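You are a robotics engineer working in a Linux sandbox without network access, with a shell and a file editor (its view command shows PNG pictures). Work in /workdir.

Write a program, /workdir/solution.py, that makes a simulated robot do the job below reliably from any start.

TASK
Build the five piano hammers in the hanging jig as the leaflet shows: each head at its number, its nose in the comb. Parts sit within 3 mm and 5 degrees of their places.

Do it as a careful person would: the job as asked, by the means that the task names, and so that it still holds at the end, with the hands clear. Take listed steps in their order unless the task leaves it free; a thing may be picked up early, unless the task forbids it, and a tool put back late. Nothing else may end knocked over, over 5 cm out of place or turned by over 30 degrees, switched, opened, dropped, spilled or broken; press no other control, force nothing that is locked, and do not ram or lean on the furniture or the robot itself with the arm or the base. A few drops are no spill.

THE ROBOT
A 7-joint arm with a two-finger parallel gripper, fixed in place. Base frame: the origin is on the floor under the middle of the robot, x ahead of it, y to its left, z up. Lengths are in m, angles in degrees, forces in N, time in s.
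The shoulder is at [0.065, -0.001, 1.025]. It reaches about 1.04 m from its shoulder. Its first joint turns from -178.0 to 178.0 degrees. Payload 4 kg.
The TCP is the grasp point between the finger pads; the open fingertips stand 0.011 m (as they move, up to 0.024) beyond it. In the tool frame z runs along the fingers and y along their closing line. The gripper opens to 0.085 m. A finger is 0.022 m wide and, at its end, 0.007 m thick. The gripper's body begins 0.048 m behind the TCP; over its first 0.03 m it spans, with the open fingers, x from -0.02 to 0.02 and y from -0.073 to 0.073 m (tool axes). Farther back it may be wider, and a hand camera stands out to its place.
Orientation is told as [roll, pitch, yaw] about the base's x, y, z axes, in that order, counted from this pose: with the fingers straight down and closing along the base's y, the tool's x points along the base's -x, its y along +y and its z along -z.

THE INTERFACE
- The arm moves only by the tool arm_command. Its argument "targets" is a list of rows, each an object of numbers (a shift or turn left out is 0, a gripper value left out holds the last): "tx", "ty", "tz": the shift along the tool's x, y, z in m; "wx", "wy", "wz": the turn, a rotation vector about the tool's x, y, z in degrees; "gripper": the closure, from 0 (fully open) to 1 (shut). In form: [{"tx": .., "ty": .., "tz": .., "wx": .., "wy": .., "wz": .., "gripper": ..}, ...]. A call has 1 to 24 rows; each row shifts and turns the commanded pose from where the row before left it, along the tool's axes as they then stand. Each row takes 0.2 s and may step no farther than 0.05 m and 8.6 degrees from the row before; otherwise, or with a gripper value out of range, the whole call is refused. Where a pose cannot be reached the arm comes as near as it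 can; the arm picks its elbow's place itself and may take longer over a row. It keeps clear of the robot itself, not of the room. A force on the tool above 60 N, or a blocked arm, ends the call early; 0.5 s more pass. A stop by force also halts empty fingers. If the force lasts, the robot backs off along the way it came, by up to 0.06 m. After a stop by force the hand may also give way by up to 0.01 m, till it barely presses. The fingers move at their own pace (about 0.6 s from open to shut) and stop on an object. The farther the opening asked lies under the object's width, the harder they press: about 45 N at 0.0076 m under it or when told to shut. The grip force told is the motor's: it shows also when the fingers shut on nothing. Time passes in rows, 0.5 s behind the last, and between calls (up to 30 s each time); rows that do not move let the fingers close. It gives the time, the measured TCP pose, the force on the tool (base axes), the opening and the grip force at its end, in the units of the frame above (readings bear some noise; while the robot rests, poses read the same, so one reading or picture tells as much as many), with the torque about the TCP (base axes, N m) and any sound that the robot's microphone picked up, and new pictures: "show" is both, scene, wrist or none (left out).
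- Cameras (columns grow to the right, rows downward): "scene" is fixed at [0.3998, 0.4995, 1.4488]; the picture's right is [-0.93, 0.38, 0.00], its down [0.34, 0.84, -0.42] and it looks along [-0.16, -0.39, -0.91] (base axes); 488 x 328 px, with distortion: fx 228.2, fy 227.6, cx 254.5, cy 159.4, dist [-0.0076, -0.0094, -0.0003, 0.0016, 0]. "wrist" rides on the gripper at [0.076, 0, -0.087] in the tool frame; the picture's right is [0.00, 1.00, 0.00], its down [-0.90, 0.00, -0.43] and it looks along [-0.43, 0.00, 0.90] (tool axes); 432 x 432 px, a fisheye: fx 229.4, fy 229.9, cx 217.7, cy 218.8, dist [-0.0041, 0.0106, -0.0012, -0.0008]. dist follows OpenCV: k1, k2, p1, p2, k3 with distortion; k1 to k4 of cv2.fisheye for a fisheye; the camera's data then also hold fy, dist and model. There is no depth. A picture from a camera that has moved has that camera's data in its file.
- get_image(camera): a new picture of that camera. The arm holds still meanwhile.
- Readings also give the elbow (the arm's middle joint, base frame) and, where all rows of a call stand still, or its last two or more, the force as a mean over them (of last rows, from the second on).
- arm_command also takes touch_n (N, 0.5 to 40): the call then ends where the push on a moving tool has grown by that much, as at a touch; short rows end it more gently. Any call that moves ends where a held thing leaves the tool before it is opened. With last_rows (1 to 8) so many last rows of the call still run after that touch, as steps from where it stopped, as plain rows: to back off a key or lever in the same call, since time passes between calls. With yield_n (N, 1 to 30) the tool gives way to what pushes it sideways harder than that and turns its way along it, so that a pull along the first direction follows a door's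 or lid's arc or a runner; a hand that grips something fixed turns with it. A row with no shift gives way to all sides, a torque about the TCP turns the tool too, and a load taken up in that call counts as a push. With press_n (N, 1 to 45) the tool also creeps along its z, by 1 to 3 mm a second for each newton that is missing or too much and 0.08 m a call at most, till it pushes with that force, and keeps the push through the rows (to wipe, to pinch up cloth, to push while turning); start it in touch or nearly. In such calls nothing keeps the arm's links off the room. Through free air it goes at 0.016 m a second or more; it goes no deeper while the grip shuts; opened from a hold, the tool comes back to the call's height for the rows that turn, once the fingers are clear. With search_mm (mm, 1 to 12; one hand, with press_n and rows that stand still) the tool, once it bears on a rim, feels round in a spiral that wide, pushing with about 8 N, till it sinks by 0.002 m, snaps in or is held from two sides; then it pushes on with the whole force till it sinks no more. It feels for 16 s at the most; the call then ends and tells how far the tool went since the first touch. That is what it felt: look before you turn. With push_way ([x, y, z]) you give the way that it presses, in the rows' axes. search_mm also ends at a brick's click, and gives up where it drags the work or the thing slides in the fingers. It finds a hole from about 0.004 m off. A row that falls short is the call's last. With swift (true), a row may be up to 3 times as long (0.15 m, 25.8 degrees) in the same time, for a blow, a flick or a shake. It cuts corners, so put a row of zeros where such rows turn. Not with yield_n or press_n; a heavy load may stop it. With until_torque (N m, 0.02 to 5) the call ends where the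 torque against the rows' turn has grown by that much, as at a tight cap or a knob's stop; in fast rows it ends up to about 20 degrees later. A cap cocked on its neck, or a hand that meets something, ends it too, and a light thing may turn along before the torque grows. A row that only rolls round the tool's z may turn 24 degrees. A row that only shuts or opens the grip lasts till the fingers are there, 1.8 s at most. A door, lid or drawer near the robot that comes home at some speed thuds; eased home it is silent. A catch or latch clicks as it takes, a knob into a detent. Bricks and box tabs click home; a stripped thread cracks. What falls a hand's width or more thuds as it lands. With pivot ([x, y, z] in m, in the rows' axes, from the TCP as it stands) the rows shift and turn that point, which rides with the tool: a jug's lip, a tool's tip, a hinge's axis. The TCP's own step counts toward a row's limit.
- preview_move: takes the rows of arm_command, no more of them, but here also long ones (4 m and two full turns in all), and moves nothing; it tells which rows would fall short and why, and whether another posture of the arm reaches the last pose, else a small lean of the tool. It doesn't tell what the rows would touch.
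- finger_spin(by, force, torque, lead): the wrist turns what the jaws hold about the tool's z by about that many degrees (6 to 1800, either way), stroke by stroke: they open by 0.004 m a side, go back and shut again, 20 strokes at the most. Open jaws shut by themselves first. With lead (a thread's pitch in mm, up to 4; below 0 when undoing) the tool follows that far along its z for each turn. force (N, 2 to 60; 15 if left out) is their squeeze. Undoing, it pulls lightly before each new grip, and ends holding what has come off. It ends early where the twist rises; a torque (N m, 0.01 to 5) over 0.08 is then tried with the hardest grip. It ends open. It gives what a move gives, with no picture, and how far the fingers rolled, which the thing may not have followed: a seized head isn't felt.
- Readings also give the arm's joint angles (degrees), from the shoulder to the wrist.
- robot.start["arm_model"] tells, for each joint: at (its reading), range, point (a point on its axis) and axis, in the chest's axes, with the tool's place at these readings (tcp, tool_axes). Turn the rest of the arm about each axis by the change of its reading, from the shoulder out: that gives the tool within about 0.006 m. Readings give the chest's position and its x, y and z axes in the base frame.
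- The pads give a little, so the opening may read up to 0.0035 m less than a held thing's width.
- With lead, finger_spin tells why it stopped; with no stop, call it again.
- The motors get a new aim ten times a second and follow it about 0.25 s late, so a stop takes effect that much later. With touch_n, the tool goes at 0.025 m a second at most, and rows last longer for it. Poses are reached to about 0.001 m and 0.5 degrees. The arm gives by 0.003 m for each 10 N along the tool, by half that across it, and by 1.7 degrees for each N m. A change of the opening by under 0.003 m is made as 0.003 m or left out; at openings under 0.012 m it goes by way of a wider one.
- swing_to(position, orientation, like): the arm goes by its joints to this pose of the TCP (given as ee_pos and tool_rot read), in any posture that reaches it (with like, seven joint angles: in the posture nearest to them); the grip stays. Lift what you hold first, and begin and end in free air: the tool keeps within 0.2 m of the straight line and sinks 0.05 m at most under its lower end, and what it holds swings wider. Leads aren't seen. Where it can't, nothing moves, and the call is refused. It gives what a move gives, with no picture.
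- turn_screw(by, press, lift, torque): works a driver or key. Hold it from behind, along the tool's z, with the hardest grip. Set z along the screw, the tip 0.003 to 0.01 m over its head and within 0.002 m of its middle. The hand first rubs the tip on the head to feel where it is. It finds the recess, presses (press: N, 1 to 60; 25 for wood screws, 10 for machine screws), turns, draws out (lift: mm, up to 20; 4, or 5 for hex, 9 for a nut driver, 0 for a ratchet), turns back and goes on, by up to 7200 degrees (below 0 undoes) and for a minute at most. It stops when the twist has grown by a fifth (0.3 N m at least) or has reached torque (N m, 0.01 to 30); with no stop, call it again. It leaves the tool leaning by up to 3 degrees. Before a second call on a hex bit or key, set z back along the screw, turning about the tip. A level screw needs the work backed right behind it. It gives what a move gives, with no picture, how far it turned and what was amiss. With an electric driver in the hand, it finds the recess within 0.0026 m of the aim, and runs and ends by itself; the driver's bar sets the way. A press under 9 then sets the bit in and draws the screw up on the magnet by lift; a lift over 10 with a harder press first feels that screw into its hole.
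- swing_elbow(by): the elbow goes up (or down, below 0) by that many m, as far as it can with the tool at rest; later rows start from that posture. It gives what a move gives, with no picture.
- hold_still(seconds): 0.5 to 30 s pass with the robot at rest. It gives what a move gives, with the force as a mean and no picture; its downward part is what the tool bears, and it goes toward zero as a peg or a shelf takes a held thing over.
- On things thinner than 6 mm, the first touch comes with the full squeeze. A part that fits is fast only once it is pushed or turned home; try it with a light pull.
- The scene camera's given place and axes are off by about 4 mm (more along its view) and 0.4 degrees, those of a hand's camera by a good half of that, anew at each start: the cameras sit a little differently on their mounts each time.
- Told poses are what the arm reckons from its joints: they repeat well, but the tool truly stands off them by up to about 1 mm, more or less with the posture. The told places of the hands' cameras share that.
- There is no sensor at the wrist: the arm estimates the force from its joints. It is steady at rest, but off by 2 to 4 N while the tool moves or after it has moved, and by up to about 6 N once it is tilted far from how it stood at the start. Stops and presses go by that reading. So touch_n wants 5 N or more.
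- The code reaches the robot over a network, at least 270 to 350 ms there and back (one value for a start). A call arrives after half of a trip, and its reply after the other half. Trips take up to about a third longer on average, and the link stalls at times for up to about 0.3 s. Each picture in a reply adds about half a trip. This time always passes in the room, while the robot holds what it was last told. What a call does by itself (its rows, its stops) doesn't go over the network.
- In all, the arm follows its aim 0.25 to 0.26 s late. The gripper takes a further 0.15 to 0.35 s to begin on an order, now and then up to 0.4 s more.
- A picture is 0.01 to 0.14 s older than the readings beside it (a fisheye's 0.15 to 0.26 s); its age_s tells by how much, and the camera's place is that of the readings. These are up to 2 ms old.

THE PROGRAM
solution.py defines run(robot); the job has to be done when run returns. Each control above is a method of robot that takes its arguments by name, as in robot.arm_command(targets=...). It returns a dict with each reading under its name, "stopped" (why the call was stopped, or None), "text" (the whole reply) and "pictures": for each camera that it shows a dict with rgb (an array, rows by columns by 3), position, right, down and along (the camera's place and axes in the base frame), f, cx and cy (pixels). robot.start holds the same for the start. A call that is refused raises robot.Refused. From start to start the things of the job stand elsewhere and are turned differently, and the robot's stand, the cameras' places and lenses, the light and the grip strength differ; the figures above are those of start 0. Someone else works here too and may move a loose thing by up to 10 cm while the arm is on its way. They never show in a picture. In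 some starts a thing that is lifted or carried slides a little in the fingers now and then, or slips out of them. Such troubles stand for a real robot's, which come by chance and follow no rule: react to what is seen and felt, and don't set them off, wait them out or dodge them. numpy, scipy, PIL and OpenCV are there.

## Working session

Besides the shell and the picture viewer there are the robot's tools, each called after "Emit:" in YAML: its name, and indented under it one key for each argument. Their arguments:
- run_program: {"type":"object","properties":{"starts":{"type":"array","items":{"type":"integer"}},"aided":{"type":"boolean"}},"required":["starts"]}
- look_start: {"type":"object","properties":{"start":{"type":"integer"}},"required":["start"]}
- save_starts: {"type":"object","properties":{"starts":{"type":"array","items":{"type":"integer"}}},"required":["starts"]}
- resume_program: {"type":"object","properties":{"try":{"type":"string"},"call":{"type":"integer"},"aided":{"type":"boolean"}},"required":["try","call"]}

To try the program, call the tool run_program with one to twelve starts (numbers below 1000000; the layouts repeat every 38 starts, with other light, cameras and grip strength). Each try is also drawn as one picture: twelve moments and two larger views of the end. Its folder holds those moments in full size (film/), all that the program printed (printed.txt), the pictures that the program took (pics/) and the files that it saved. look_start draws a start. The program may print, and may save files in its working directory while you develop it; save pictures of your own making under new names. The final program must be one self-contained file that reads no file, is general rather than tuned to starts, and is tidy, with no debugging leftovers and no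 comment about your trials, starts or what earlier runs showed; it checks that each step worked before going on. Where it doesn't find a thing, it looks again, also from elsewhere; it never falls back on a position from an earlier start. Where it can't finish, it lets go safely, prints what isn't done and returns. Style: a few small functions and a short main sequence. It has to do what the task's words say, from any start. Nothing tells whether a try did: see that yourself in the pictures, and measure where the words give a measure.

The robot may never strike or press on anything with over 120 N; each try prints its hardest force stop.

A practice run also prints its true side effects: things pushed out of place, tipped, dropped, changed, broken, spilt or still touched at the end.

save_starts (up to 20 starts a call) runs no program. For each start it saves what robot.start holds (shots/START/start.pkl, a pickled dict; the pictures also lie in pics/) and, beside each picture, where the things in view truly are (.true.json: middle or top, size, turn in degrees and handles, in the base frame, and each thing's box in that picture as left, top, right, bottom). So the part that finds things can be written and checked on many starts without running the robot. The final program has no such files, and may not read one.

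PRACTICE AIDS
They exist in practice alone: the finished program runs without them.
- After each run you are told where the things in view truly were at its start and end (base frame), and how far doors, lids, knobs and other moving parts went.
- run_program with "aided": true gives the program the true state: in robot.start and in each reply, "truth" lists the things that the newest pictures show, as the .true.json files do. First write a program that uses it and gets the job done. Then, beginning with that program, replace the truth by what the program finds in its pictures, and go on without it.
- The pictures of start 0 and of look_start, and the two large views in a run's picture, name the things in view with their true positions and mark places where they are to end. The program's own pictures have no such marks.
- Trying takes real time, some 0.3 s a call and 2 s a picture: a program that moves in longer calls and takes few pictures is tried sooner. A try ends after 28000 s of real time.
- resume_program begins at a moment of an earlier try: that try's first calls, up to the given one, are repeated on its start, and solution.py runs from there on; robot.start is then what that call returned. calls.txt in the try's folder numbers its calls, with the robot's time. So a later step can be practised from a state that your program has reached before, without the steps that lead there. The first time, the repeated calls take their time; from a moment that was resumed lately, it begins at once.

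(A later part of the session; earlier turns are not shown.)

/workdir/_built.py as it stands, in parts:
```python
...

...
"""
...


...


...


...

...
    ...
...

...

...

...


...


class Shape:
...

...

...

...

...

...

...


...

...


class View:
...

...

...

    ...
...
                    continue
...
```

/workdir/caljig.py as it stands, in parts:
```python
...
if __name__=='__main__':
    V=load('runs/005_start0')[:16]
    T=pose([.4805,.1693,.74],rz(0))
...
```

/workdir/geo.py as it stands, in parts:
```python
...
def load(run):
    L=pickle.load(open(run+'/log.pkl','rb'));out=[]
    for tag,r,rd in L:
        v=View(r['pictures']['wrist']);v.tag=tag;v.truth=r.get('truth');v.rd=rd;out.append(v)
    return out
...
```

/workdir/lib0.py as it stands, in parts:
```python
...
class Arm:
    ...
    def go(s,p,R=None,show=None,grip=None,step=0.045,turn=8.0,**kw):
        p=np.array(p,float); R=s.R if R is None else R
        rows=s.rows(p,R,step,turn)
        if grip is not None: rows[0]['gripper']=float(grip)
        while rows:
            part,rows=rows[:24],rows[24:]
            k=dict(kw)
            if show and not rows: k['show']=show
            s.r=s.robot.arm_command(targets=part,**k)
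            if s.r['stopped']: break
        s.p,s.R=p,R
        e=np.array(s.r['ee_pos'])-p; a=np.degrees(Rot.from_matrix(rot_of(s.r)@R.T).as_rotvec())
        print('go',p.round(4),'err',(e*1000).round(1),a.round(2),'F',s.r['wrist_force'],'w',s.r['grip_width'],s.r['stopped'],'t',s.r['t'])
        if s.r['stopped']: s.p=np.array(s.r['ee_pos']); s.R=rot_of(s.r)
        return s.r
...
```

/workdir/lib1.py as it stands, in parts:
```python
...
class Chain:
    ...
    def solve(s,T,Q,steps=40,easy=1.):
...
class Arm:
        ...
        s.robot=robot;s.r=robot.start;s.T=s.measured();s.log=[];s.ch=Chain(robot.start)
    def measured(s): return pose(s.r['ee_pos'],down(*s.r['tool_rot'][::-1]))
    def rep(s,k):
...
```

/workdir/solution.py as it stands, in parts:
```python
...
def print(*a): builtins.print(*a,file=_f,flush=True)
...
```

View /workdir/v/a.png

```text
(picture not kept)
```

View /workdir/v/b.png

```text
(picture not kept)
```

```bash
mkdir -p /workdir/src && cd /workdir/src && cat > p1_geometry.py <<'E'
"""Build five piano hammers in the hanging jig: butts, then shanks, then heads.

Things are modelled as convex prisms and found in the wrist camera's pictures by
their colours and edges. Lengths are in mm and angles in degrees; a pose is a
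4 x 4 matrix, in the base frame unless said otherwise.
"""
from dataclasses import dataclass
from functools import cached_property, lru_cache

import cv2
import numpy as np
from numpy.linalg import inv, norm
from scipy.spatial.transform import Rotation

# ---------------------------------------------------------------- poses

UP = np.array([0.0, 0.0, 1.0])
TABLE_HEIGHT = 740.0
rng = np.random.default_rng(0)


def frame(place, axes):
    place = np.asarray(place, float)
    T = np.zeros(np.broadcast_shapes(place.shape[:-1], axes.shape[:-2]) + (4, 4))
    T[..., :3, :3], T[..., :3, 3], T[..., 3, 3] = axes, place, 1
    return T


def pose(x=0, y=0, z=0, roll=0, pitch=0, yaw=0):
    return frame([x, y, z], Rotation.from_euler("xyz", [roll, pitch, yaw], degrees=True).as_matrix())


def twist(step):
    """The pose for a shift and a rotation vector, six numbers in all."""
    step = np.asarray(step, float)
    turn = Rotation.from_rotvec(step[..., 3:].reshape(-1, 3), degrees=True).as_matrix()
    return frame(step[..., :3], turn.reshape(step.shape[:-1] + (3, 3)))


def difference(A, B):
    """The shift and rotation vector from pose A to pose B, in A's axes."""
    D = inv(A) @ B
    return np.r_[D[:3, 3], Rotation.from_matrix(D[:3, :3]).as_rotvec(degrees=True)]


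def turned(T, vectors):
    return vectors @ np.swapaxes(T[..., :3, :3], -1, -2)


def placed(T, points):
    return turned(T, points) + T[..., None, :3, 3]


def shifted(T, shift):
    return frame(T[..., :3, 3] + shift, T[..., :3, :3])


def unit(vectors):
    return vectors / np.maximum(norm(vectors, axis=-1, keepdims=True), 1e-9)


def tilt(T):
    return np.degrees(np.arccos(np.clip(T[..., 2, 2], -1, 1)))


def heading(T):
    return np.degrees(np.arctan2(T[1, 0], T[0, 0]))


def lattice(*ranges):
    return np.stack(np.meshgrid(*ranges, indexing="ij"), -1).reshape(-1, len(ranges))


def middles(length, step):
    """The middles of equal pieces no longer than step, as fractions of the length."""
    count = max(1, int(np.ceil(length / step)))
    return (np.arange(count) + 0.5) / count


# ---------------------------------------------------------------- solids

class Prism:
    """A convex outline drawn out along one axis."""

    def __init__(self, material, axis, span, outline):
        outline = np.array(outline, float)
        self.material = material
        self.low, self.high = (np.insert(outline, axis, end, 1) for end in sorted(span))
        self.corners = np.vstack([self.low, self.high])
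        self.axis = np.eye(3)[axis]
        self.sides = np.roll(self.low, -1, 0) - self.low
        walls = unit(np.cross(self.sides, self.axis))
        self.walls = walls * np.sign(walls[0] @ (self.low[0] - self.low.mean(0)))
        self.normals = np.vstack([self.walls, -self.axis, self.axis])
        self.offsets = (self.corners @ self.normals.T).max(0)

    def gap(self, points):
        """How far the points lie outside (inside: below zero)."""
        return (self.normals @ points.T - self.offsets[:, None]).max(0)

    def entry(self, origin, rays):
        """How far the rays from the origin go before they meet the prism."""
        pace = self.normals @ rays.T + 1e-12
        reach = (self.offsets - self.normals @ origin)[:, None] / pace
        near = np.where(pace < 0, reach, 0).max(0)
        far = np.where(pace > 0, reach, np.inf).min(0)
        return np.where((near < far) & (near > 0), near, np.inf)

    def faces(self, step):
        """Patches of the surface: place, normal, area and material."""
        rise = self.high[0] - self.low[0]
        for start, side, wall in zip(self.low, self.sides, self.walls):
            cells = lattice(middles(norm(side), step), middles(norm(rise), step))
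            for a, b in cells:
                yield *(start + a * side + b * rise), *wall, norm(side) * norm(rise) / len(cells), self.material
        first, size = self.low.min(0), np.ptp(self.low, axis=0)
        cells = first + size * lattice(*(middles(length, step) for length in size))
        cells = cells[self.gap(cells) < 1e-6]
        area = norm(np.cross(self.low - first, self.sides).sum(0)) / 2 / len(cells)
        for cell in cells:
            yield *cell, *-self.axis, area, self.material
            yield *(cell + rise), *self.axis, area, self.material

    def edges(self, step):
        """Points on the edges: place, direction and the normals of the two faces."""
        for i, (low, high, side, wall) in enumerate(zip(self.low, self.high, self.sides, self.walls)):
            for start, run, other in ((low, side, -self.axis), (high, side, self.axis),
                                      (low, high - low, self.walls[i - 1])):
                for part in middles(norm(run), step) if norm(run) > 0.5 else ():
                    yield start + part * run, unit(run), wall, other


def box(material, x, y, z):
    return Prism(material, 2, z, [(x[0], y[0]), (x[1], y[0]), (x[1], y[1]), (x[0], y[1])])


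def oval(middle, a, b, count=12):
    angle = np.linspace(0, 2 * np.pi, count, endpoint=False)
    return np.c_[middle[0] + a * np.cos(angle), middle[1] + b * np.sin(angle)]


def rod(material, axis, span, middle, radius):
    return Prism(material, axis, span, oval(middle, radius, radius))


def mirrored(half):
    """An outline that is the same on both sides of its first axis."""
    return list(half) + [(a, -b) for a, b in half[::-1] if b]


class Shape:
    """A rigid body of prisms, sampled at the given step."""

    def __init__(self, name, step, prisms):
        self.name, self.step, self.prisms = name, step, prisms
        self.corners = np.vstack([prism.corners for prism in prisms])
        self.middle = (self.corners.min(0) + self.corners.max(0)) / 2

    def gap(self, points):
        return np.min([prism.gap(points) for prism in self.prisms], 0)

    def entry(self, origin, rays):
        return np.min([prism.entry(origin, rays) for prism in self.prisms], 0)

    @cached_property
    def faces(self):
        rows = np.array([row for prism in self.prisms for row in prism.faces(self.step)])
        return rows[self.gap(rows[:, :3] + 0.02 * rows[:, 3:6]) > 0]

    @cached_property
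    def edges(self):
        rows = np.array([row for prism in self.prisms for row in prism.edges(self.step)])
        return rows[self.gap(rows[:, 0]) > -0.02]

    @cached_property
    def cloud(self):
        return np.vstack([self.faces[:, :3], self.edges[:, 0], self.corners])


@dataclass(eq=False)
class Thing:
    shape: Shape
    pose: np.ndarray

    @property
    def middle(self):
        return placed(self.pose, self.shape.middle[None])[0]


E
cat > p2_models.py <<'E'
# ---------------------------------------------------------------- the things

TABLE, WOOD, WALNUT, WHITE, BRASS, DARK, RED, GREEN, BLUE, YELLOW, PURPLE = range(11)
NUMBERS = (1, 22, 44, 66, 88)
POCKETS = (84, 42, 0, -42, -84)


def jig_shape(d):
    """Origin on the table under the middle pocket, x toward the comb, y toward number 1."""
    prisms = [box(WOOD, (d.x0, d.x1), (-d.y, d.y), (0, d.z)),
              box(WALNUT, (-d.rx, d.rx), (-d.ry, d.ry), (d.z-1, d.rz)),
              box(WOOD, (d.cx0, d.cx1), (-d.cy, d.cy), (d.cz0, d.cz1))]
    prisms += [box(WOOD, (d.cx0, d.cx1), (side * d.py, side * d.cy), (d.z-1, d.cz0+1)) for side in (-1, 1)]
    for y in POCKETS:
        prisms += [box(DARK, (-d.hx, d.hx), (y - d.hy, y + d.hy), (d.rz-1, d.rz+.1)),
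                   box(WHITE, (d.lx0, d.lx1), (y - d.ly, y + d.ly), (d.z-1, d.z+.1))]
        prisms += [Prism(BRASS, 2, (d.tz0, d.tz1), [(d.tx0, y + side * d.ta), (d.tx1, y + side * d.tb), (d.cx0+.5, y + side * d.tc), (d.cx0+.5, y + side * d.td)])
                   for side in (-1, 1)]
    return Shape("jig", 10, prisms)
D_JIG=dict(x0=-50,x1=94.5,y=130,z=12,rx=20,ry=110,rz=28,cx0=62.5,cx1=84.5,cy=110,cz0=138,cz1=162,py=95.5,hx=12,hy=7,lx0=-42,lx1=-28,ly=12,tz0=138,tz1=162,tx0=50.3,tx1=51.5,ta=9.5,tb=12,tc=9,td=6.6)


def butt_shape(d):
    return Shape("butt", 4, [
        Prism(WOOD, 1, (-d.y, d.y), [(-d.x, 0), (d.x, 0), (d.x, d.zc), (d.xc, d.z), (-d.xd, d.z), (-d.x, d.zd)]),
        rod(DARK, 2, (d.z-1, d.z+.1), (0, 0), d.r),
        rod(WOOD, 0, (d.c1-1, -d.x+1), (0, d.dz), d.dr),
        box(WOOD, (d.c0, d.c1), (-d.cy, d.cy), (d.cz0, d.cz1)),
        box(WOOD, (d.l0, -d.x+1), (-d.ly, d.ly), (d.lz0, d.lz1))])
D_BUTT=dict(x=11,y=6,z=36,zc=31,xc=7,xd=7,zd=31,r=2.9,c0=-37,c1=-29.5,dz=29,dr=2.25,cy=5,cz0=21,cz1=35,l0=-14.5,ly=5,lz0=15,lz1=26)


def head_shape(d, k):
    colour, b = RED + k, (20, 17, 14, 11, 8.5)[k]
    arc = np.radians(np.linspace(0, 150, 11))
    felt = mirrored(list(zip(d.fc + d.fa * np.cos(arc), (b+d.fb) * np.sin(arc))))
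    under = mirrored(list(zip(d.uc + d.ua * np.cos(arc), (d.ub*b+d.uo) * np.sin(arc))))
    return Shape(f"head {NUMBERS[k]}", 4, [
        Prism(WHITE, 1, (-d.y, d.y), felt),
        Prism(colour, 1, (-d.y-.05, d.y+.05), under),
        Prism(WALNUT, 1, (-d.y-.1, d.y+.1), mirrored([(d.t0, d.th), (d.t1, d.h), (d.t2, d.h), (d.t3, 0)])),
        box(WHITE, (d.l0, d.l1), (-d.ly, d.ly), (d.h-1, d.h+.1)),
        box(colour, (d.b0, d.b1), (-d.by, d.by), (d.h-1, d.h+.1)),
        rod(DARK, 2, (-d.h-.1, -d.h+1), (d.bore, 0), d.r)])
D_HEAD=dict(fc=36,fa=23.5,fb=0,uc=32,ua=18,ub=.6,uo=0,y=5.5,t0=-17.5,th=4,t1=-12,h=7,t2=21,t3=40.5,l0=-9,l1=7,ly=5,b0=9,b1=15.5,by=5.3,bore=0,r=3)


def shank_shape(d): return Shape("shank", 6, [rod(WOOD, 2, (0, d.l), (0, 0), d.r)])
D_SHANK=dict(l=115,r=2.85)
def block_shape(d): return Shape("shank block", 8, [box(WALNUT, (-d.x, d.x), (-d.y, d.y), (0, d.z))])
D_BLOCK=dict(x=20,y=100,z=28)
def board_shape(d):
    prisms=[box(WOOD, (-d.x, d.x), (-d.y, d.y), (0, d.z))]
    for k in range(-2,3): prisms+=[rod(WOOD,2,(d.z-1,d.sz),(d.px,k*d.p),d.sr),rod(WOOD,2,(d.sz-1,d.pz),(d.px,k*d.p),d.pr)]
    return Shape("peg board", 10, prisms)
D_BOARD=dict(x=50,y=110,z=14,px=-10,p=44,sz=33,pz=42,sr=4.5,pr=2.7)
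def leaflet_shape(d): return Shape("leaflet", 20, [Prism(WHITE, 1, (-d.y, d.y), [(-d.x, 0), (d.x, 0), (0, d.z)])])
D_LEAF=dict(x=96.5,y=210,z=265)
def NS(d): return type('o',(),d)
JIG=jig_shape(NS(D_JIG));BUTT=butt_shape(NS(D_BUTT));HEADS=[head_shape(NS(D_HEAD),k) for k in range(5)]
SHANK=shank_shape(NS(D_SHANK));BLOCK=block_shape(NS(D_BLOCK));BOARD=board_shape(NS(D_BOARD));LEAFLET=leaflet_shape(NS(D_LEAF))


def fingertip(opening):
    """How far the fingertips stand beyond the TCP."""
    return np.sqrt(57.5 ** 2 - (opening / 2 - 5.7) ** 2) - 33


@lru_cache
def hand_shape(opening):
    """The gripper with its camera and the wrist, in the tool frame."""
    inner, tip = opening / 2, fingertip(opening)
    knuckle = (63 + opening / 8.5, -58 - opening / 4)
    prisms = [box(DARK, (-20, 20), (-30, 30), (-80, -52)),
              rod(DARK, 2, (-350, -72), (0, 0), 39),
              box(DARK, (-55, -30), (-25, 25), (-122, -84)),
              box(DARK, (62, 96), (-15, 15), (-118, -85)),
              box(DARK, (30, 78), (-46, 46), (-165, -118))]
    pad = [(inner, tip), (inner + 7.5, tip), (inner + 7.5, tip - 40), (inner, tip - 40)]
    back = [(inner + 7, tip - 16), (inner + 17, tip - 40), (inner + 7, tip - 40)]
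    links = [(inner + 1, tip - 38), (inner + 18, tip - 37), (inner + 33, tip - 48), knuckle, (knuckle[0], -96), (5, -80)]
    for side in (-1, 1):
        for width, outline in ((11, pad), (9, back), (20, links)):
            prisms.append(Prism(DARK, 0, (-width, width), np.multiply(outline, (side, 1))))
    return Shape("hand", 10, prisms)


E
cat > p3_vision.py <<'E'
# ---------------------------------------------------------------- seeing

# Each material's colour relative to the table's, and how much its hue and its brightness vary.
PALETTE = np.array([
    (1.00, 1.00, 1.00, 0.035, 0.30), (1.65, 1.30, 0.85, 0.09, 0.35), (1.00, 0.62, 0.45, 0.09, 0.35),
    (1.85, 1.72, 1.50, 0.05, 0.30), (1.40, 0.90, 0.25, 0.18, 0.45), (0.40, 0.30, 0.25, 0.20, 0.50),
    (1.45, 0.40, 0.40, 0.14, 0.35), (0.40, 0.85, 0.48, 0.14, 0.40), (0.40, 0.55, 1.15, 0.14, 0.40),
    (1.75, 1.35, 0.45, 0.14, 0.35), (1.00, 0.50, 1.00, 0.14, 0.40)], np.float32)
ODD_COLOUR = -4.0


@lru_cache
def pixel_rays(size, focal, centre, distortion):
    """The direction of each pixel of a fisheye camera, in the camera's axes."""
    offset = (lattice(*map(np.arange, size))[:, ::-1] - centre) / focal
    angle = radius = norm(offset, axis=1)
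    for _ in range(5):
        angle = radius / (1 + np.polyval([*distortion[::-1], 0], angle ** 2))
    return np.c_[unit(offset) * np.sin(angle)[:, None], np.cos(angle)].reshape(*size, 3)


class View:
    """A wrist picture with the camera's pose and what the hand hides of it."""

    def __init__(self, picture, mount, hand):
        axes = np.transpose([picture["right"], picture["down"], picture["along"]])
        self.told = frame(np.multiply(picture["position"], 1000), Rotation.from_matrix(axes).as_matrix())
        self.pose, self.hand = self.told @ mount, hand
        self.focal, self.centre = (picture["f"], picture["fy"]), (picture["cx"], picture["cy"])
        self.distortion = tuple(picture["dist"][:4])
        self.image = cv2.GaussianBlur(picture["rgb"].astype(np.float32), (0, 0), 0.6)
        self.size = self.image.shape[:2]
        self.rays = pixel_rays(self.size, self.focal, self.centre, self.distortion)
        self.likeness = None

    def lens(self, points):
        """Pixel positions of points given in the camera's frame."""
        radius = np.hypot(points[..., 0], points[..., 1]) + 1e-6
        angle = np.arctan2(radius, points[..., 2])
        bent = angle * (1 + np.polyval([*self.distortion[::-1], 0], np.minimum(angle, 1.3) ** 2))
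        return points[..., :2] * (bent / radius)[..., None] * self.focal + self.centre

    def project(self, points):
        return self.lens(placed(inv(self.pose), points))

    def index(self, pixels):
        whole = np.rint(pixels).astype(np.int32)
        return np.clip(whole[..., 1], 0, self.size[0] - 1), np.clip(whole[..., 0], 0, self.size[1] - 1)

    def render(self, things):
        """The distance and the material that each pixel would show of the things on the table."""
        sink = -turned(self.pose, self.rays)[..., 2]
        depth = (self.pose[2, 3] - TABLE_HEIGHT) / np.maximum(sink, 0.05)
        material = np.full(self.size, TABLE)
        for thing in [self.hand, *things]:
            camera = inv(thing.pose) @ self.pose
            for prism in thing.shape.prisms:
                if thing is self.hand and prism.corners[:, 2].max() < -80:
                    continue
                rows, columns = self.index(self.lens(placed(inv(camera), prism.corners)))
                rim = 2 + max(np.ptp(rows), np.ptp(columns)) // 5
                window = np.s_[max(rows.min() - rim, 0):rows.max() + rim, max(columns.min() - rim, 0):columns.max() + rim]
                rays = turned(camera, self.rays[window])
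                reach = prism.entry(camera[:3, 3], rays.reshape(-1, 3)).reshape(rays.shape[:2])
                material[window][reach < depth[window]] = prism.material
                depth[window] = np.minimum(depth[window], reach)
        depth[self.rays[..., 2] < 0.53] = 0
        depth[:2] = depth[-2:] = depth[:, :2] = depth[:, -2:] = 0
        return depth, material
E
cd /workdir && cat > dev.py <<'E'
import pickle,glob,sys,time,os
_src=''.join(open(f).read() for f in sorted(glob.glob('/workdir/src/p*.py')))
open('/workdir/_built.py','w').write(_src)
from _built import *
np.set_printoptions(precision=2,suppress=True,linewidth=170)
FLIP=pose(pitch=180)
def toolpose(rd): return pose(*np.multiply(rd['ee_pos'],1000),*rd['tool_rot'])@FLIP
def load(run,mount=np.eye(4)):
    out=[]
    for tag,r,rd in pickle.load(open('/workdir/runs/'+run+'/log.pkl','rb')):
        p=r['pictures']['wrist'];v=View(p,mount,Thing(hand_shape(min(85,round(rd['grip_width']*1000))),toolpose(rd)));v.tag=tag;v.truth=r.get('truth');v.rgb=p['rgb'];v.rd=rd;out.append(v)
    return out
def save(f,im): cv2.imwrite('/workdir/v/'+f,np.ascontiguousarray(im[...,::-1]))
def sheet(ims,f,cols):
    ims=list(ims)
    while len(ims)%cols: ims.append(ims[0]*0)
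    save(f,np.vstack([np.hstack(ims[i:i+cols]) for i in range(0,len(ims),cols)]))
def vis_edges(v,t):
    E=t.shape.edges;c=(inv(t.pose)@v.pose)[:3,3];d=E[:,0]-c;f1=(E[:,2]*d).sum(1)<0;f2=(E[:,3]*d).sum(1)<0
    ok=(f1!=f2)|(f1&((E[:,2]*E[:,3]).sum(1)<.8));P=E[:,0]+.1*(E[:,2]+E[:,3])
    ok&=t.shape.entry(c,unit(P-c))>norm(P-c,axis=1)-.05
    return E[ok]
def draw(v,things,P=None,h=216,s=1,txt='',col=(255,0,255)):
    c=np.array([216,216]) if P is None else np.clip(v.project(np.array([P],float))[0],0,431).round().astype(int)
    im=cv2.copyMakeBorder(v.rgb,220,220,220,220,0)[c[1]+220-h:c[1]+220+h,c[0]+220-h:c[0]+220+h]
    im=cv2.resize(im,None,fx=s,fy=s,interpolation=cv2.INTER_CUBIC)
    for t in things:
        E=vis_edges(v,t)
        if len(E):
            for q in (v.project(placed(t.pose,E[:,0]))-c+h+.5)*s-.5:
                if abs(q).max()<5000: cv2.circle(im,tuple(q.round().astype(int).tolist()),0 if s<3 else 1,col,-1)
    im=im[::-1,::-1].copy();cv2.putText(im,txt,(3,14),0,.45,(255,255,0),1);return im
E
python - <<'E'
from dev import *
V=load('008_start0');print([(i,v.tag,v.rd['grip_width']) for i,v in enumerate(V)])
ims=[]
W=load('010_start35')
for v in [W[0],V[0],V[2]]:
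    t=time.time();d,m=v.render([]);print(time.time()-t)
    im=np.clip(v.rgb*1.6,0,255).astype(np.uint8);e=cv2.Canny((m==DARK).astype(np.uint8)*255,50,100)>0;im[e]=(255,0,255);im[cv2.Canny((d==0).astype(np.uint8)*255,50,100)>0]=(0,255,0)
    ims.append(cv2.resize(im[::-1,::-1],None,fx=1.4,fy=1.4))
sheet(ims,'a.png',3)
for s in (JIG,BUTT,HEADS[0],SHANK,BLOCK,BOARD,LEAFLET): print(s.name,len(s.faces),len(s.edges))
E
```

```text
[(0, 'pre', 0.0338), (1, 'at', 0.0338), (2, 'held', 0.0122), (3, 'held', 0.0122), (4, 'over', 0.0122), (5, 'hammer butt', 0.0122), (6, 'hammer butt', 0.0255), (7, 'placed', 0.0255), (8, 'pre', 0.0255), (9, 'at', 0.0255), (10, 'held', 0.0057), (11, 'held', 0.0057), (12, 'over', 0.0057), (13, 'hammer shank', 0.0057), (14, 'hammer shank', 0.0247), (15, 'placed', 0.0247), (16, 'pre', 0.0281), (17, 'at', 0.0281), (18, 'held', 0.0106), (19, 'held', 0.0106), (20, 'over', 0.0106), (21, 'over', 0.0106), (22, 'hammer head', 0.0106), (23, 'hammer head', 0.0251), (24, 'hammer head', 0.0251), (25, 'done', 0.0251)]
0.14026641845703125
0.16867303848266602
0.23488736152648926
jig 1790 742
butt 342 217
head 1 442 331
shank 242 264
shank block 490 136
peg board 753 436
leaflet 980 143
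```

View /workdir/v/a.png

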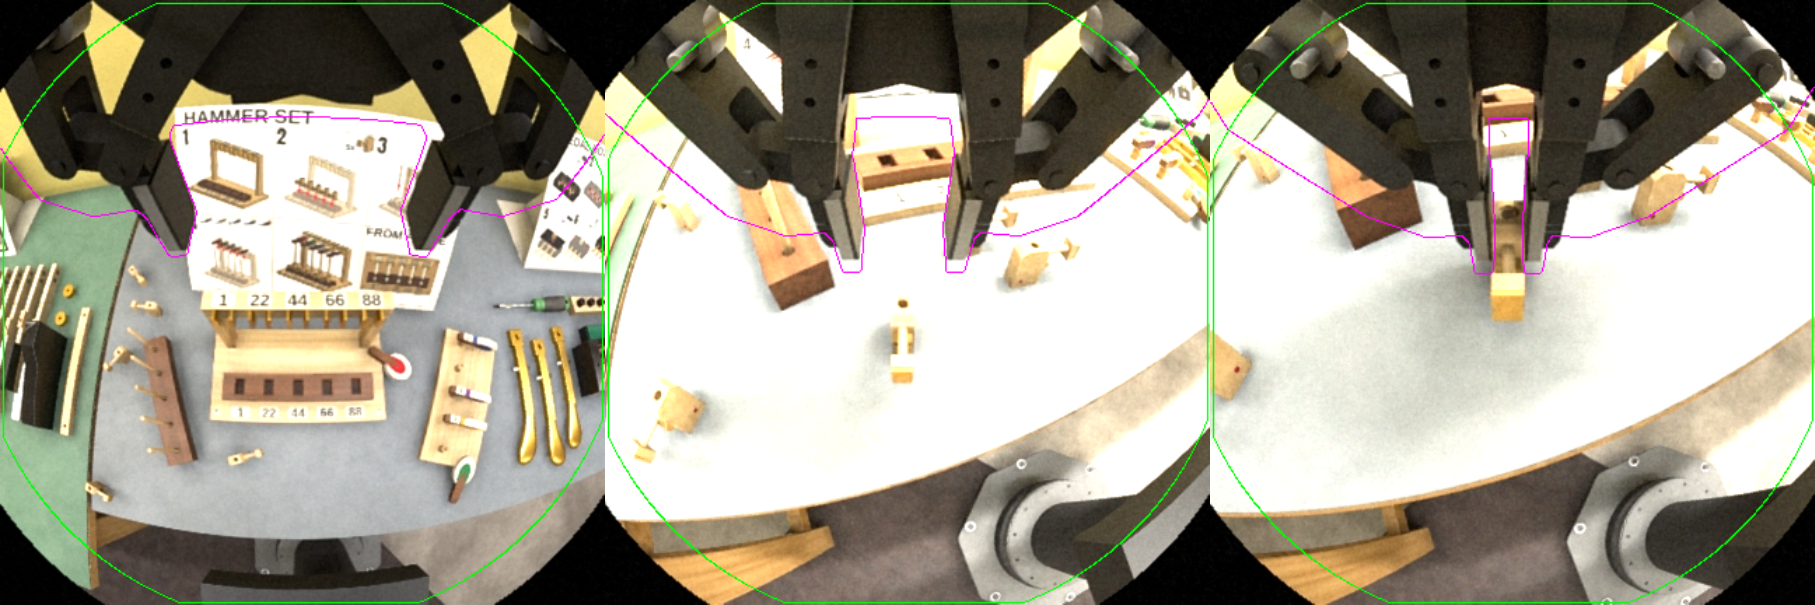

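```bash
cd /workdir/src && python - <<'E'
s=open('p2_models.py').read()
a=s.index("    links = [(inner + 1");b=s.index('    return Shape("hand"')
s=s[:a]+'''    link = [(inner + 1, tip - 39), (inner + 14, tip - 39), (inner + 14, tip - 51), (20, -82), (6, -78)]
    crank = [(inner + 7, tip - 40), (inner + 18, tip - 37), (inner + 33, tip - 48), knuckle, (knuckle[0], -96), (15, -80)]
    for side in (-1, 1):
        for width, outline in ((11, pad), (9, back), (20, link), (13, crank)):
            prisms.append(Prism(DARK, 0, (-width, width), np.multiply(outline, (side, 1))))
'''+s[b:]
s=s.replace("box(DARK, (-20, 20), (-30, 30), (-80, -52))","box(DARK, (-20, 20), (-30, 30), (-80, -58))")
open('p2_models.py','w').write(s)
E
cat >> p3_vision.py <<'E'

    @cached_property
    def colours(self):
        """How likely each pixel's colour is for each material (as a logarithm)."""
        seen = np.log(self.image + 8)
        red, green, blue = np.moveaxis(seen, -1, 0)
        table = ((abs(red - green + 0.04) < 0.1) & (abs(blue - green - 0.06) < 0.12) & (self.image[..., 1] > 45)
                 & (turned(self.pose, self.rays)[..., 2] < -0.7))
        tone = np.median(self.image[table], 0) if table.sum() > 500 else np.float32([120, 125, 133])
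        burnt = self.image > 247
        maps = []
        for *colour, hue, light in PALETTE:
            ratio = seen - np.log(tone * colour + 8)
            shade = np.where(burnt.any(-1), ratio.max(-1), ratio.mean(-1))
            miss = (np.where(burnt, 0, ratio - shade[..., None]) ** 2).sum(-1)
            maps.append(np.logaddexp(-(miss / hue ** 2 + (shade / light) ** 2) / 2 - 2 * np.log(hue / 0.1), ODD_COLOUR))
        return np.array(maps, np.float16)


class Sight:
    """A view set against the things already known, to look for one more in it."""

    def __init__(self, view, known):
        self.view = view
        self.depth, self.material = view.render(known)

    @cached_property
    def evidence(self):
        """For each material, how much better it explains each pixel than the known things do (-1 to 1)."""
        colours = self.view.colours.astype(np.float32)
        return np.clip((colours - np.take_along_axis(colours, self.material[None], 0)) / 3, -1, 1)

    def sample(self, points, material):
        """The evidence at points given in the camera's frame, and whether they are in sight."""
        where = self.view.index(self.view.lens(points))
        return self.evidence[(material, *where)], norm(points, axis=-1) < self.depth[where] + 4

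    def colour_match(self, shape, poses):
        """For each pose: the summed evidence over the shape's visible surface, and that area."""
        faces = shape.faces
        local = inv(self.view.pose) @ poses
        points = placed(local, faces[:, :3])
        facing = np.maximum(-np.einsum("...i,...i", turned(local, faces[:, 3:6]), unit(points)), 0)
        evidence, visible = self.sample(points, faces[:, 7].astype(int))
        area = facing * visible * faces[:, 6]
        return np.array([(evidence * area).sum(-1), area.sum(-1)])

    def outline(self, thing):
        """The thing's visible edge points (in its own frame), their pixels and the directions across them."""
        edges, view = thing.shape.edges, self.view
        eye = (inv(thing.pose) @ view.pose)[:3, 3]
        one, other = (((edges[:, 0] - eye) * edges[:, side]).sum(1) < 0 for side in (2, 3))
        edges = edges[(one != other) | (one & ((edges[:, 2] * edges[:, 3]).sum(1) < 0.8))]
        rays = edges[:, 0] + 0.1 * (edges[:, 2] + edges[:, 3]) - eye
        pixels = view.project(placed(thing.pose, edges[:, 0]))
        along = view.project(placed(thing.pose, edges[:, 0] + edges[:, 1])) - pixels
        distance = norm(rays, axis=1)
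        clear = (thing.shape.entry(eye, unit(rays)) > distance - 0.05) & (norm(along, axis=1) > 0.2)
        clear &= distance < cv2.erode(self.depth, np.ones((3, 3)))[view.index(pixels)] + 8
        return edges[clear, 0], pixels[clear], unit(along[clear])[:, ::-1] * (1, -1)

    def edge_match(self, thing, reach):
        """For each visible edge point: the nearest edge in the picture, within reach pixels, and its weight."""
        points, pixels, across = self.outline(thing)
        if not len(points):
            return points, pixels, across, np.zeros(0)
        offsets = np.arange(-reach - 0.75, reach + 0.8, 0.25)
        profile = 0
        for aside in (-1, 0, 1):
            spots = (pixels + aside * across[:, ::-1] * (1, -1))[:, None] + across[:, None] * offsets[:, None]
            profile = profile + cv2.remap(self.view.image, spots.astype(np.float32), None, cv2.INTER_CUBIC) / 3
        slope = norm(profile[:, 4:] - profile[:, :-4], axis=2)
        before, peak, after, offsets = slope[:, :-2], slope[:, 1:-1], slope[:, 2:], offsets[3:-3]
        merit = np.where((peak >= before) & (peak > after), np.sqrt(peak) * np.exp(-0.85 * (offsets / reach) ** 2), 0)
        best = np.arange(len(points)), merit.argmax(1)
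        offset = offsets[best[1]] + (before - after)[best] / np.minimum((before - 2 * peak + after)[best], -1e-6) / 8
        weight = np.minimum(peak[best] / 30, 1) * (merit[best] > 0) * (peak[best] > 6)
        return points, pixels + across * np.where(weight > 0, offset, 0)[:, None], across, weight


def least_squares(misses, start, leeway, scale):
    """A robust Gauss-Newton step for values that lie within about leeway of zero."""
    first = misses(start)
    slopes = np.transpose([(misses(start + step) - first) / 0.01 for step in np.eye(len(start)) * 0.01])
    change = np.zeros(len(start))
    for _ in range(6):
        weighted = slopes.T * 2 / (1 + ((first + slopes @ change) / scale) ** 2)
        change = -np.linalg.solve(weighted @ slopes + np.diag(leeway ** -2.0), weighted @ first + start / leeway ** 2)
    return start + change


def fit_edges(thing, sights, leeway, reaches=(3, 2, 1.5, 1.5), mount_leeway=()):
    """The pose that lays the thing's edges on the pictures'. With mount_leeway the views are corrected too."""
    leeway, values = np.r_[leeway, mount_leeway], np.zeros(6 + len(mount_leeway))
    cameras = [sight.view.pose for sight in sights]

    def misses(values):
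        T, out = thing.pose @ twist(values[:6]), []
        for sight, camera, (points, pixels, across, weight) in zip(sights, cameras, matches):
            if len(mount_leeway):
                sight.view.pose = camera @ twist(values[6:])
            out.append(((sight.view.project(placed(T, points)) - pixels) * across).sum(1) * weight)
        return np.concatenate(out)

    for reach in reaches:
        matches = [sight.edge_match(Thing(thing.shape, thing.pose @ twist(values[:6])), reach) for sight in sights]
        values = least_squares(misses, values, leeway, 0.25 * reach)
        misses(values)
    return Thing(thing.shape, thing.pose @ twist(values[:6]))


def edge_support(thing, sights):
    """The share of the thing's visible edge points that lie on an edge in the pictures."""
    hits = []
    for sight in sights:
        points, pixels, _, weight = sight.edge_match(thing, 2)
        hits += list((weight > 0.3) & (norm(sight.view.project(placed(thing.pose, points)) - pixels, axis=1) < 0.8))
    return sum(hits) / (len(hits) + 5)


def climb(merit, poses, about, spread, rounds=12, keep=12, brood=30):
    """Improve the best of the poses by ever smaller random steps about a point; best first."""
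    merits = merit(poses)
    there, back = pose(*about), pose(*-about)
    for done in np.linspace(0, 1, rounds):
        best = np.argsort(-merits)[:max(2, round(keep * (1 - done)))]
        steps = rng.normal(size=(len(best), brood, 6)) * spread * 0.15 ** done * rng.random((len(best), brood, 1))
        steps[:, 0] = 0
        young = poses[best, None] @ there @ twist(steps) @ back
        merits = merit(young.reshape(-1, 4, 4)).reshape(len(best), brood)
        poses, merits = young[np.arange(len(best)), merits.argmax(1)], merits.max(1)
    return poses[np.argsort(-merits)]


def colour_merit(shape, sights):
    def merit(poses):
        sunk = np.maximum(TABLE_HEIGHT - 1.5 - placed(poses, shape.corners)[..., 2].min(-1), 0)
        return sum(sight.colour_match(shape, poses)[0] for sight in sights) / len(sights) - 30 * sunk
    return merit


E
cd /workdir && cat > cal.py <<'E'
from dev import *
def calib(makes,dims,free,items,reaches=(3,2,2,1.5,1.5),sd=3):
    """items: [make index, T, sights, leeway]; the sample points are matched to the shape by nearest edge line"""
    dims=dict(dims);Ts=[it[1].copy() for it in items];d0=np.array([dims[f] for f in free],float)
    for reach in reaches:
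        sh=[mk(NS(dims)) for mk in makes]
        def lines(s): # every edge as start, run
            return np.array([(a,r) for p in s.prisms for lo,hi,sd_ in zip(p.low,p.high,p.sides) for a,r in ((lo,sd_),(hi,sd_),(lo,hi-lo))])
        L0=[lines(s) for s in sh];Ld=[[lines(mk(NS({**dims,f:dims[f]+.01}))) for f in free] for mk in makes]
        n=len(free);Js=[];rs=[]
        for k,(it,T) in enumerate(zip(items,Ts)):
            L=L0[it[0]]
            for s in it[2]:
                P,q,a,w=s.edge_match(Thing(sh[it[0]],T),reach)
                if not len(P): continue
                t=np.clip(((P[:,None]-L[:,0])*L[:,1]).sum(2)/((L[:,1]**2).sum(1)+1e-9),0,1);j=norm(L[:,0]+t[...,None]*L[:,1]-P[:,None],axis=2).argmin(1);t=t[np.arange(len(P)),j][:,None]
                f=lambda T,P:((s.view.project(placed(T,P))-q)*a).sum(1)*w
                r=f(T,P);J=np.zeros((len(P),n+6*len(items)))
                for i in range(n): M=Ld[it[0]][i];J[:,i]=(f(T,M[j,0]+t*M[j,1])-r)/.01
                for i in range(6): J[:,n+6*k+i]=(f(T@twist(np.eye(6)[i]*.01),P)-r)/.01
                Js.append(J[w>0]);rs.append(r[w>0])
        J=np.vstack(Js);r=np.concatenate(rs);sig=np.r_[np.ones(n)*sd,np.concatenate([it[3] for it in items])]
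        x0=np.zeros(len(sig));x0[:n]=[dims[f] for f in free]-d0;dx=np.zeros(len(sig))
        for _ in range(8):
            W=2/(1+((r+J@dx)/(.25*reach))**2);H=J.T@(J*W[:,None])+np.diag(sig**-2.);dx=-np.linalg.solve(H,J.T@(W*r)+x0/sig**2)
        for f,c in zip(free,dx): dims[f]+=c
        Ts=[T@twist(dx[n+6*k:n+6*k+6]) for k,T in enumerate(Ts)]
    s=np.sqrt(np.diag(inv(H)))
    print('n',len(r),'med %.3f'%np.median(abs(r)),' '.join('%s=%.2f(%.2f)'%(f,dims[f],e) for f,e in zip(free,s)))
    return dims,Ts
FLAT=np.array([5,5,.01,.01,.01,5]);FREE=np.ones(6)*5.
def jigcal(V,T):
    S=[Sight(v,[]) for v in V]
    j=fit_edges(Thing(JIG,T),S,FLAT*[2,2,1,1,1,1],(8,6,5,4,3,2,1.5,1.5),[2.5,2.5,2.5,.3,.3,.3])
    return j,inv(V[0].told)@V[0].pose
E
python - <<'E'
from cal import *
V=load('005_start0');t=time.time()
j,m=jigcal(V[:16],pose(480,170,740));print(time.time()-t,j.pose[:3,3],heading(j.pose),difference(np.eye(4),m))
S=[Sight(v,[]) for v in V[:16]]
d,Ts=calib([jig_shape],D_JIG,list(D_JIG),[[0,j.pose,S,FLAT*1e-3]])
print(edge_support(j,S))
j=Thing(jig_shape(NS(d)),Ts[0])
sheet([draw(V[i],[j],placed(j.pose,np.array([[30,0,80]]))[0],130,3) for i in (2,11,12,13)],'a.png',2)
pickle.dump((j.pose,m),open('m0.pkl','wb'))
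E
```

```text
4.208685398101807 [480.36 169.46 740.  ] -0.029334954069686895 [-0.36 -2.22  2.15 -0.13  0.03 -0.07]
n 6456 med 0.213 x0=-49.98(0.05) x1=94.60(0.08) y=129.95(0.07) z=11.84(0.09) rx=19.90(0.04) ry=110.00(0.10) rz=28.05(0.07) cx0=62.50(0.05) cx1=84.72(0.06) cy=109.84(0.08) cz0=137.36(0.19) cz1=162.05(0.08) py=95.47(0.09) hx=12.00(0.07) hy=6.98(0.06) lx0=-41.75(0.10) lx1=-27.23(0.09) ly=13.39(0.07) tz0=139.35(0.22) tz1=161.96(0.08) tx0=48.86(0.10) tx1=50.56(0.09) ta=8.47(0.10) tb=12.21(0.07) tc=8.03(0.13) td=9.16(0.12)
0.7304189435336976
```

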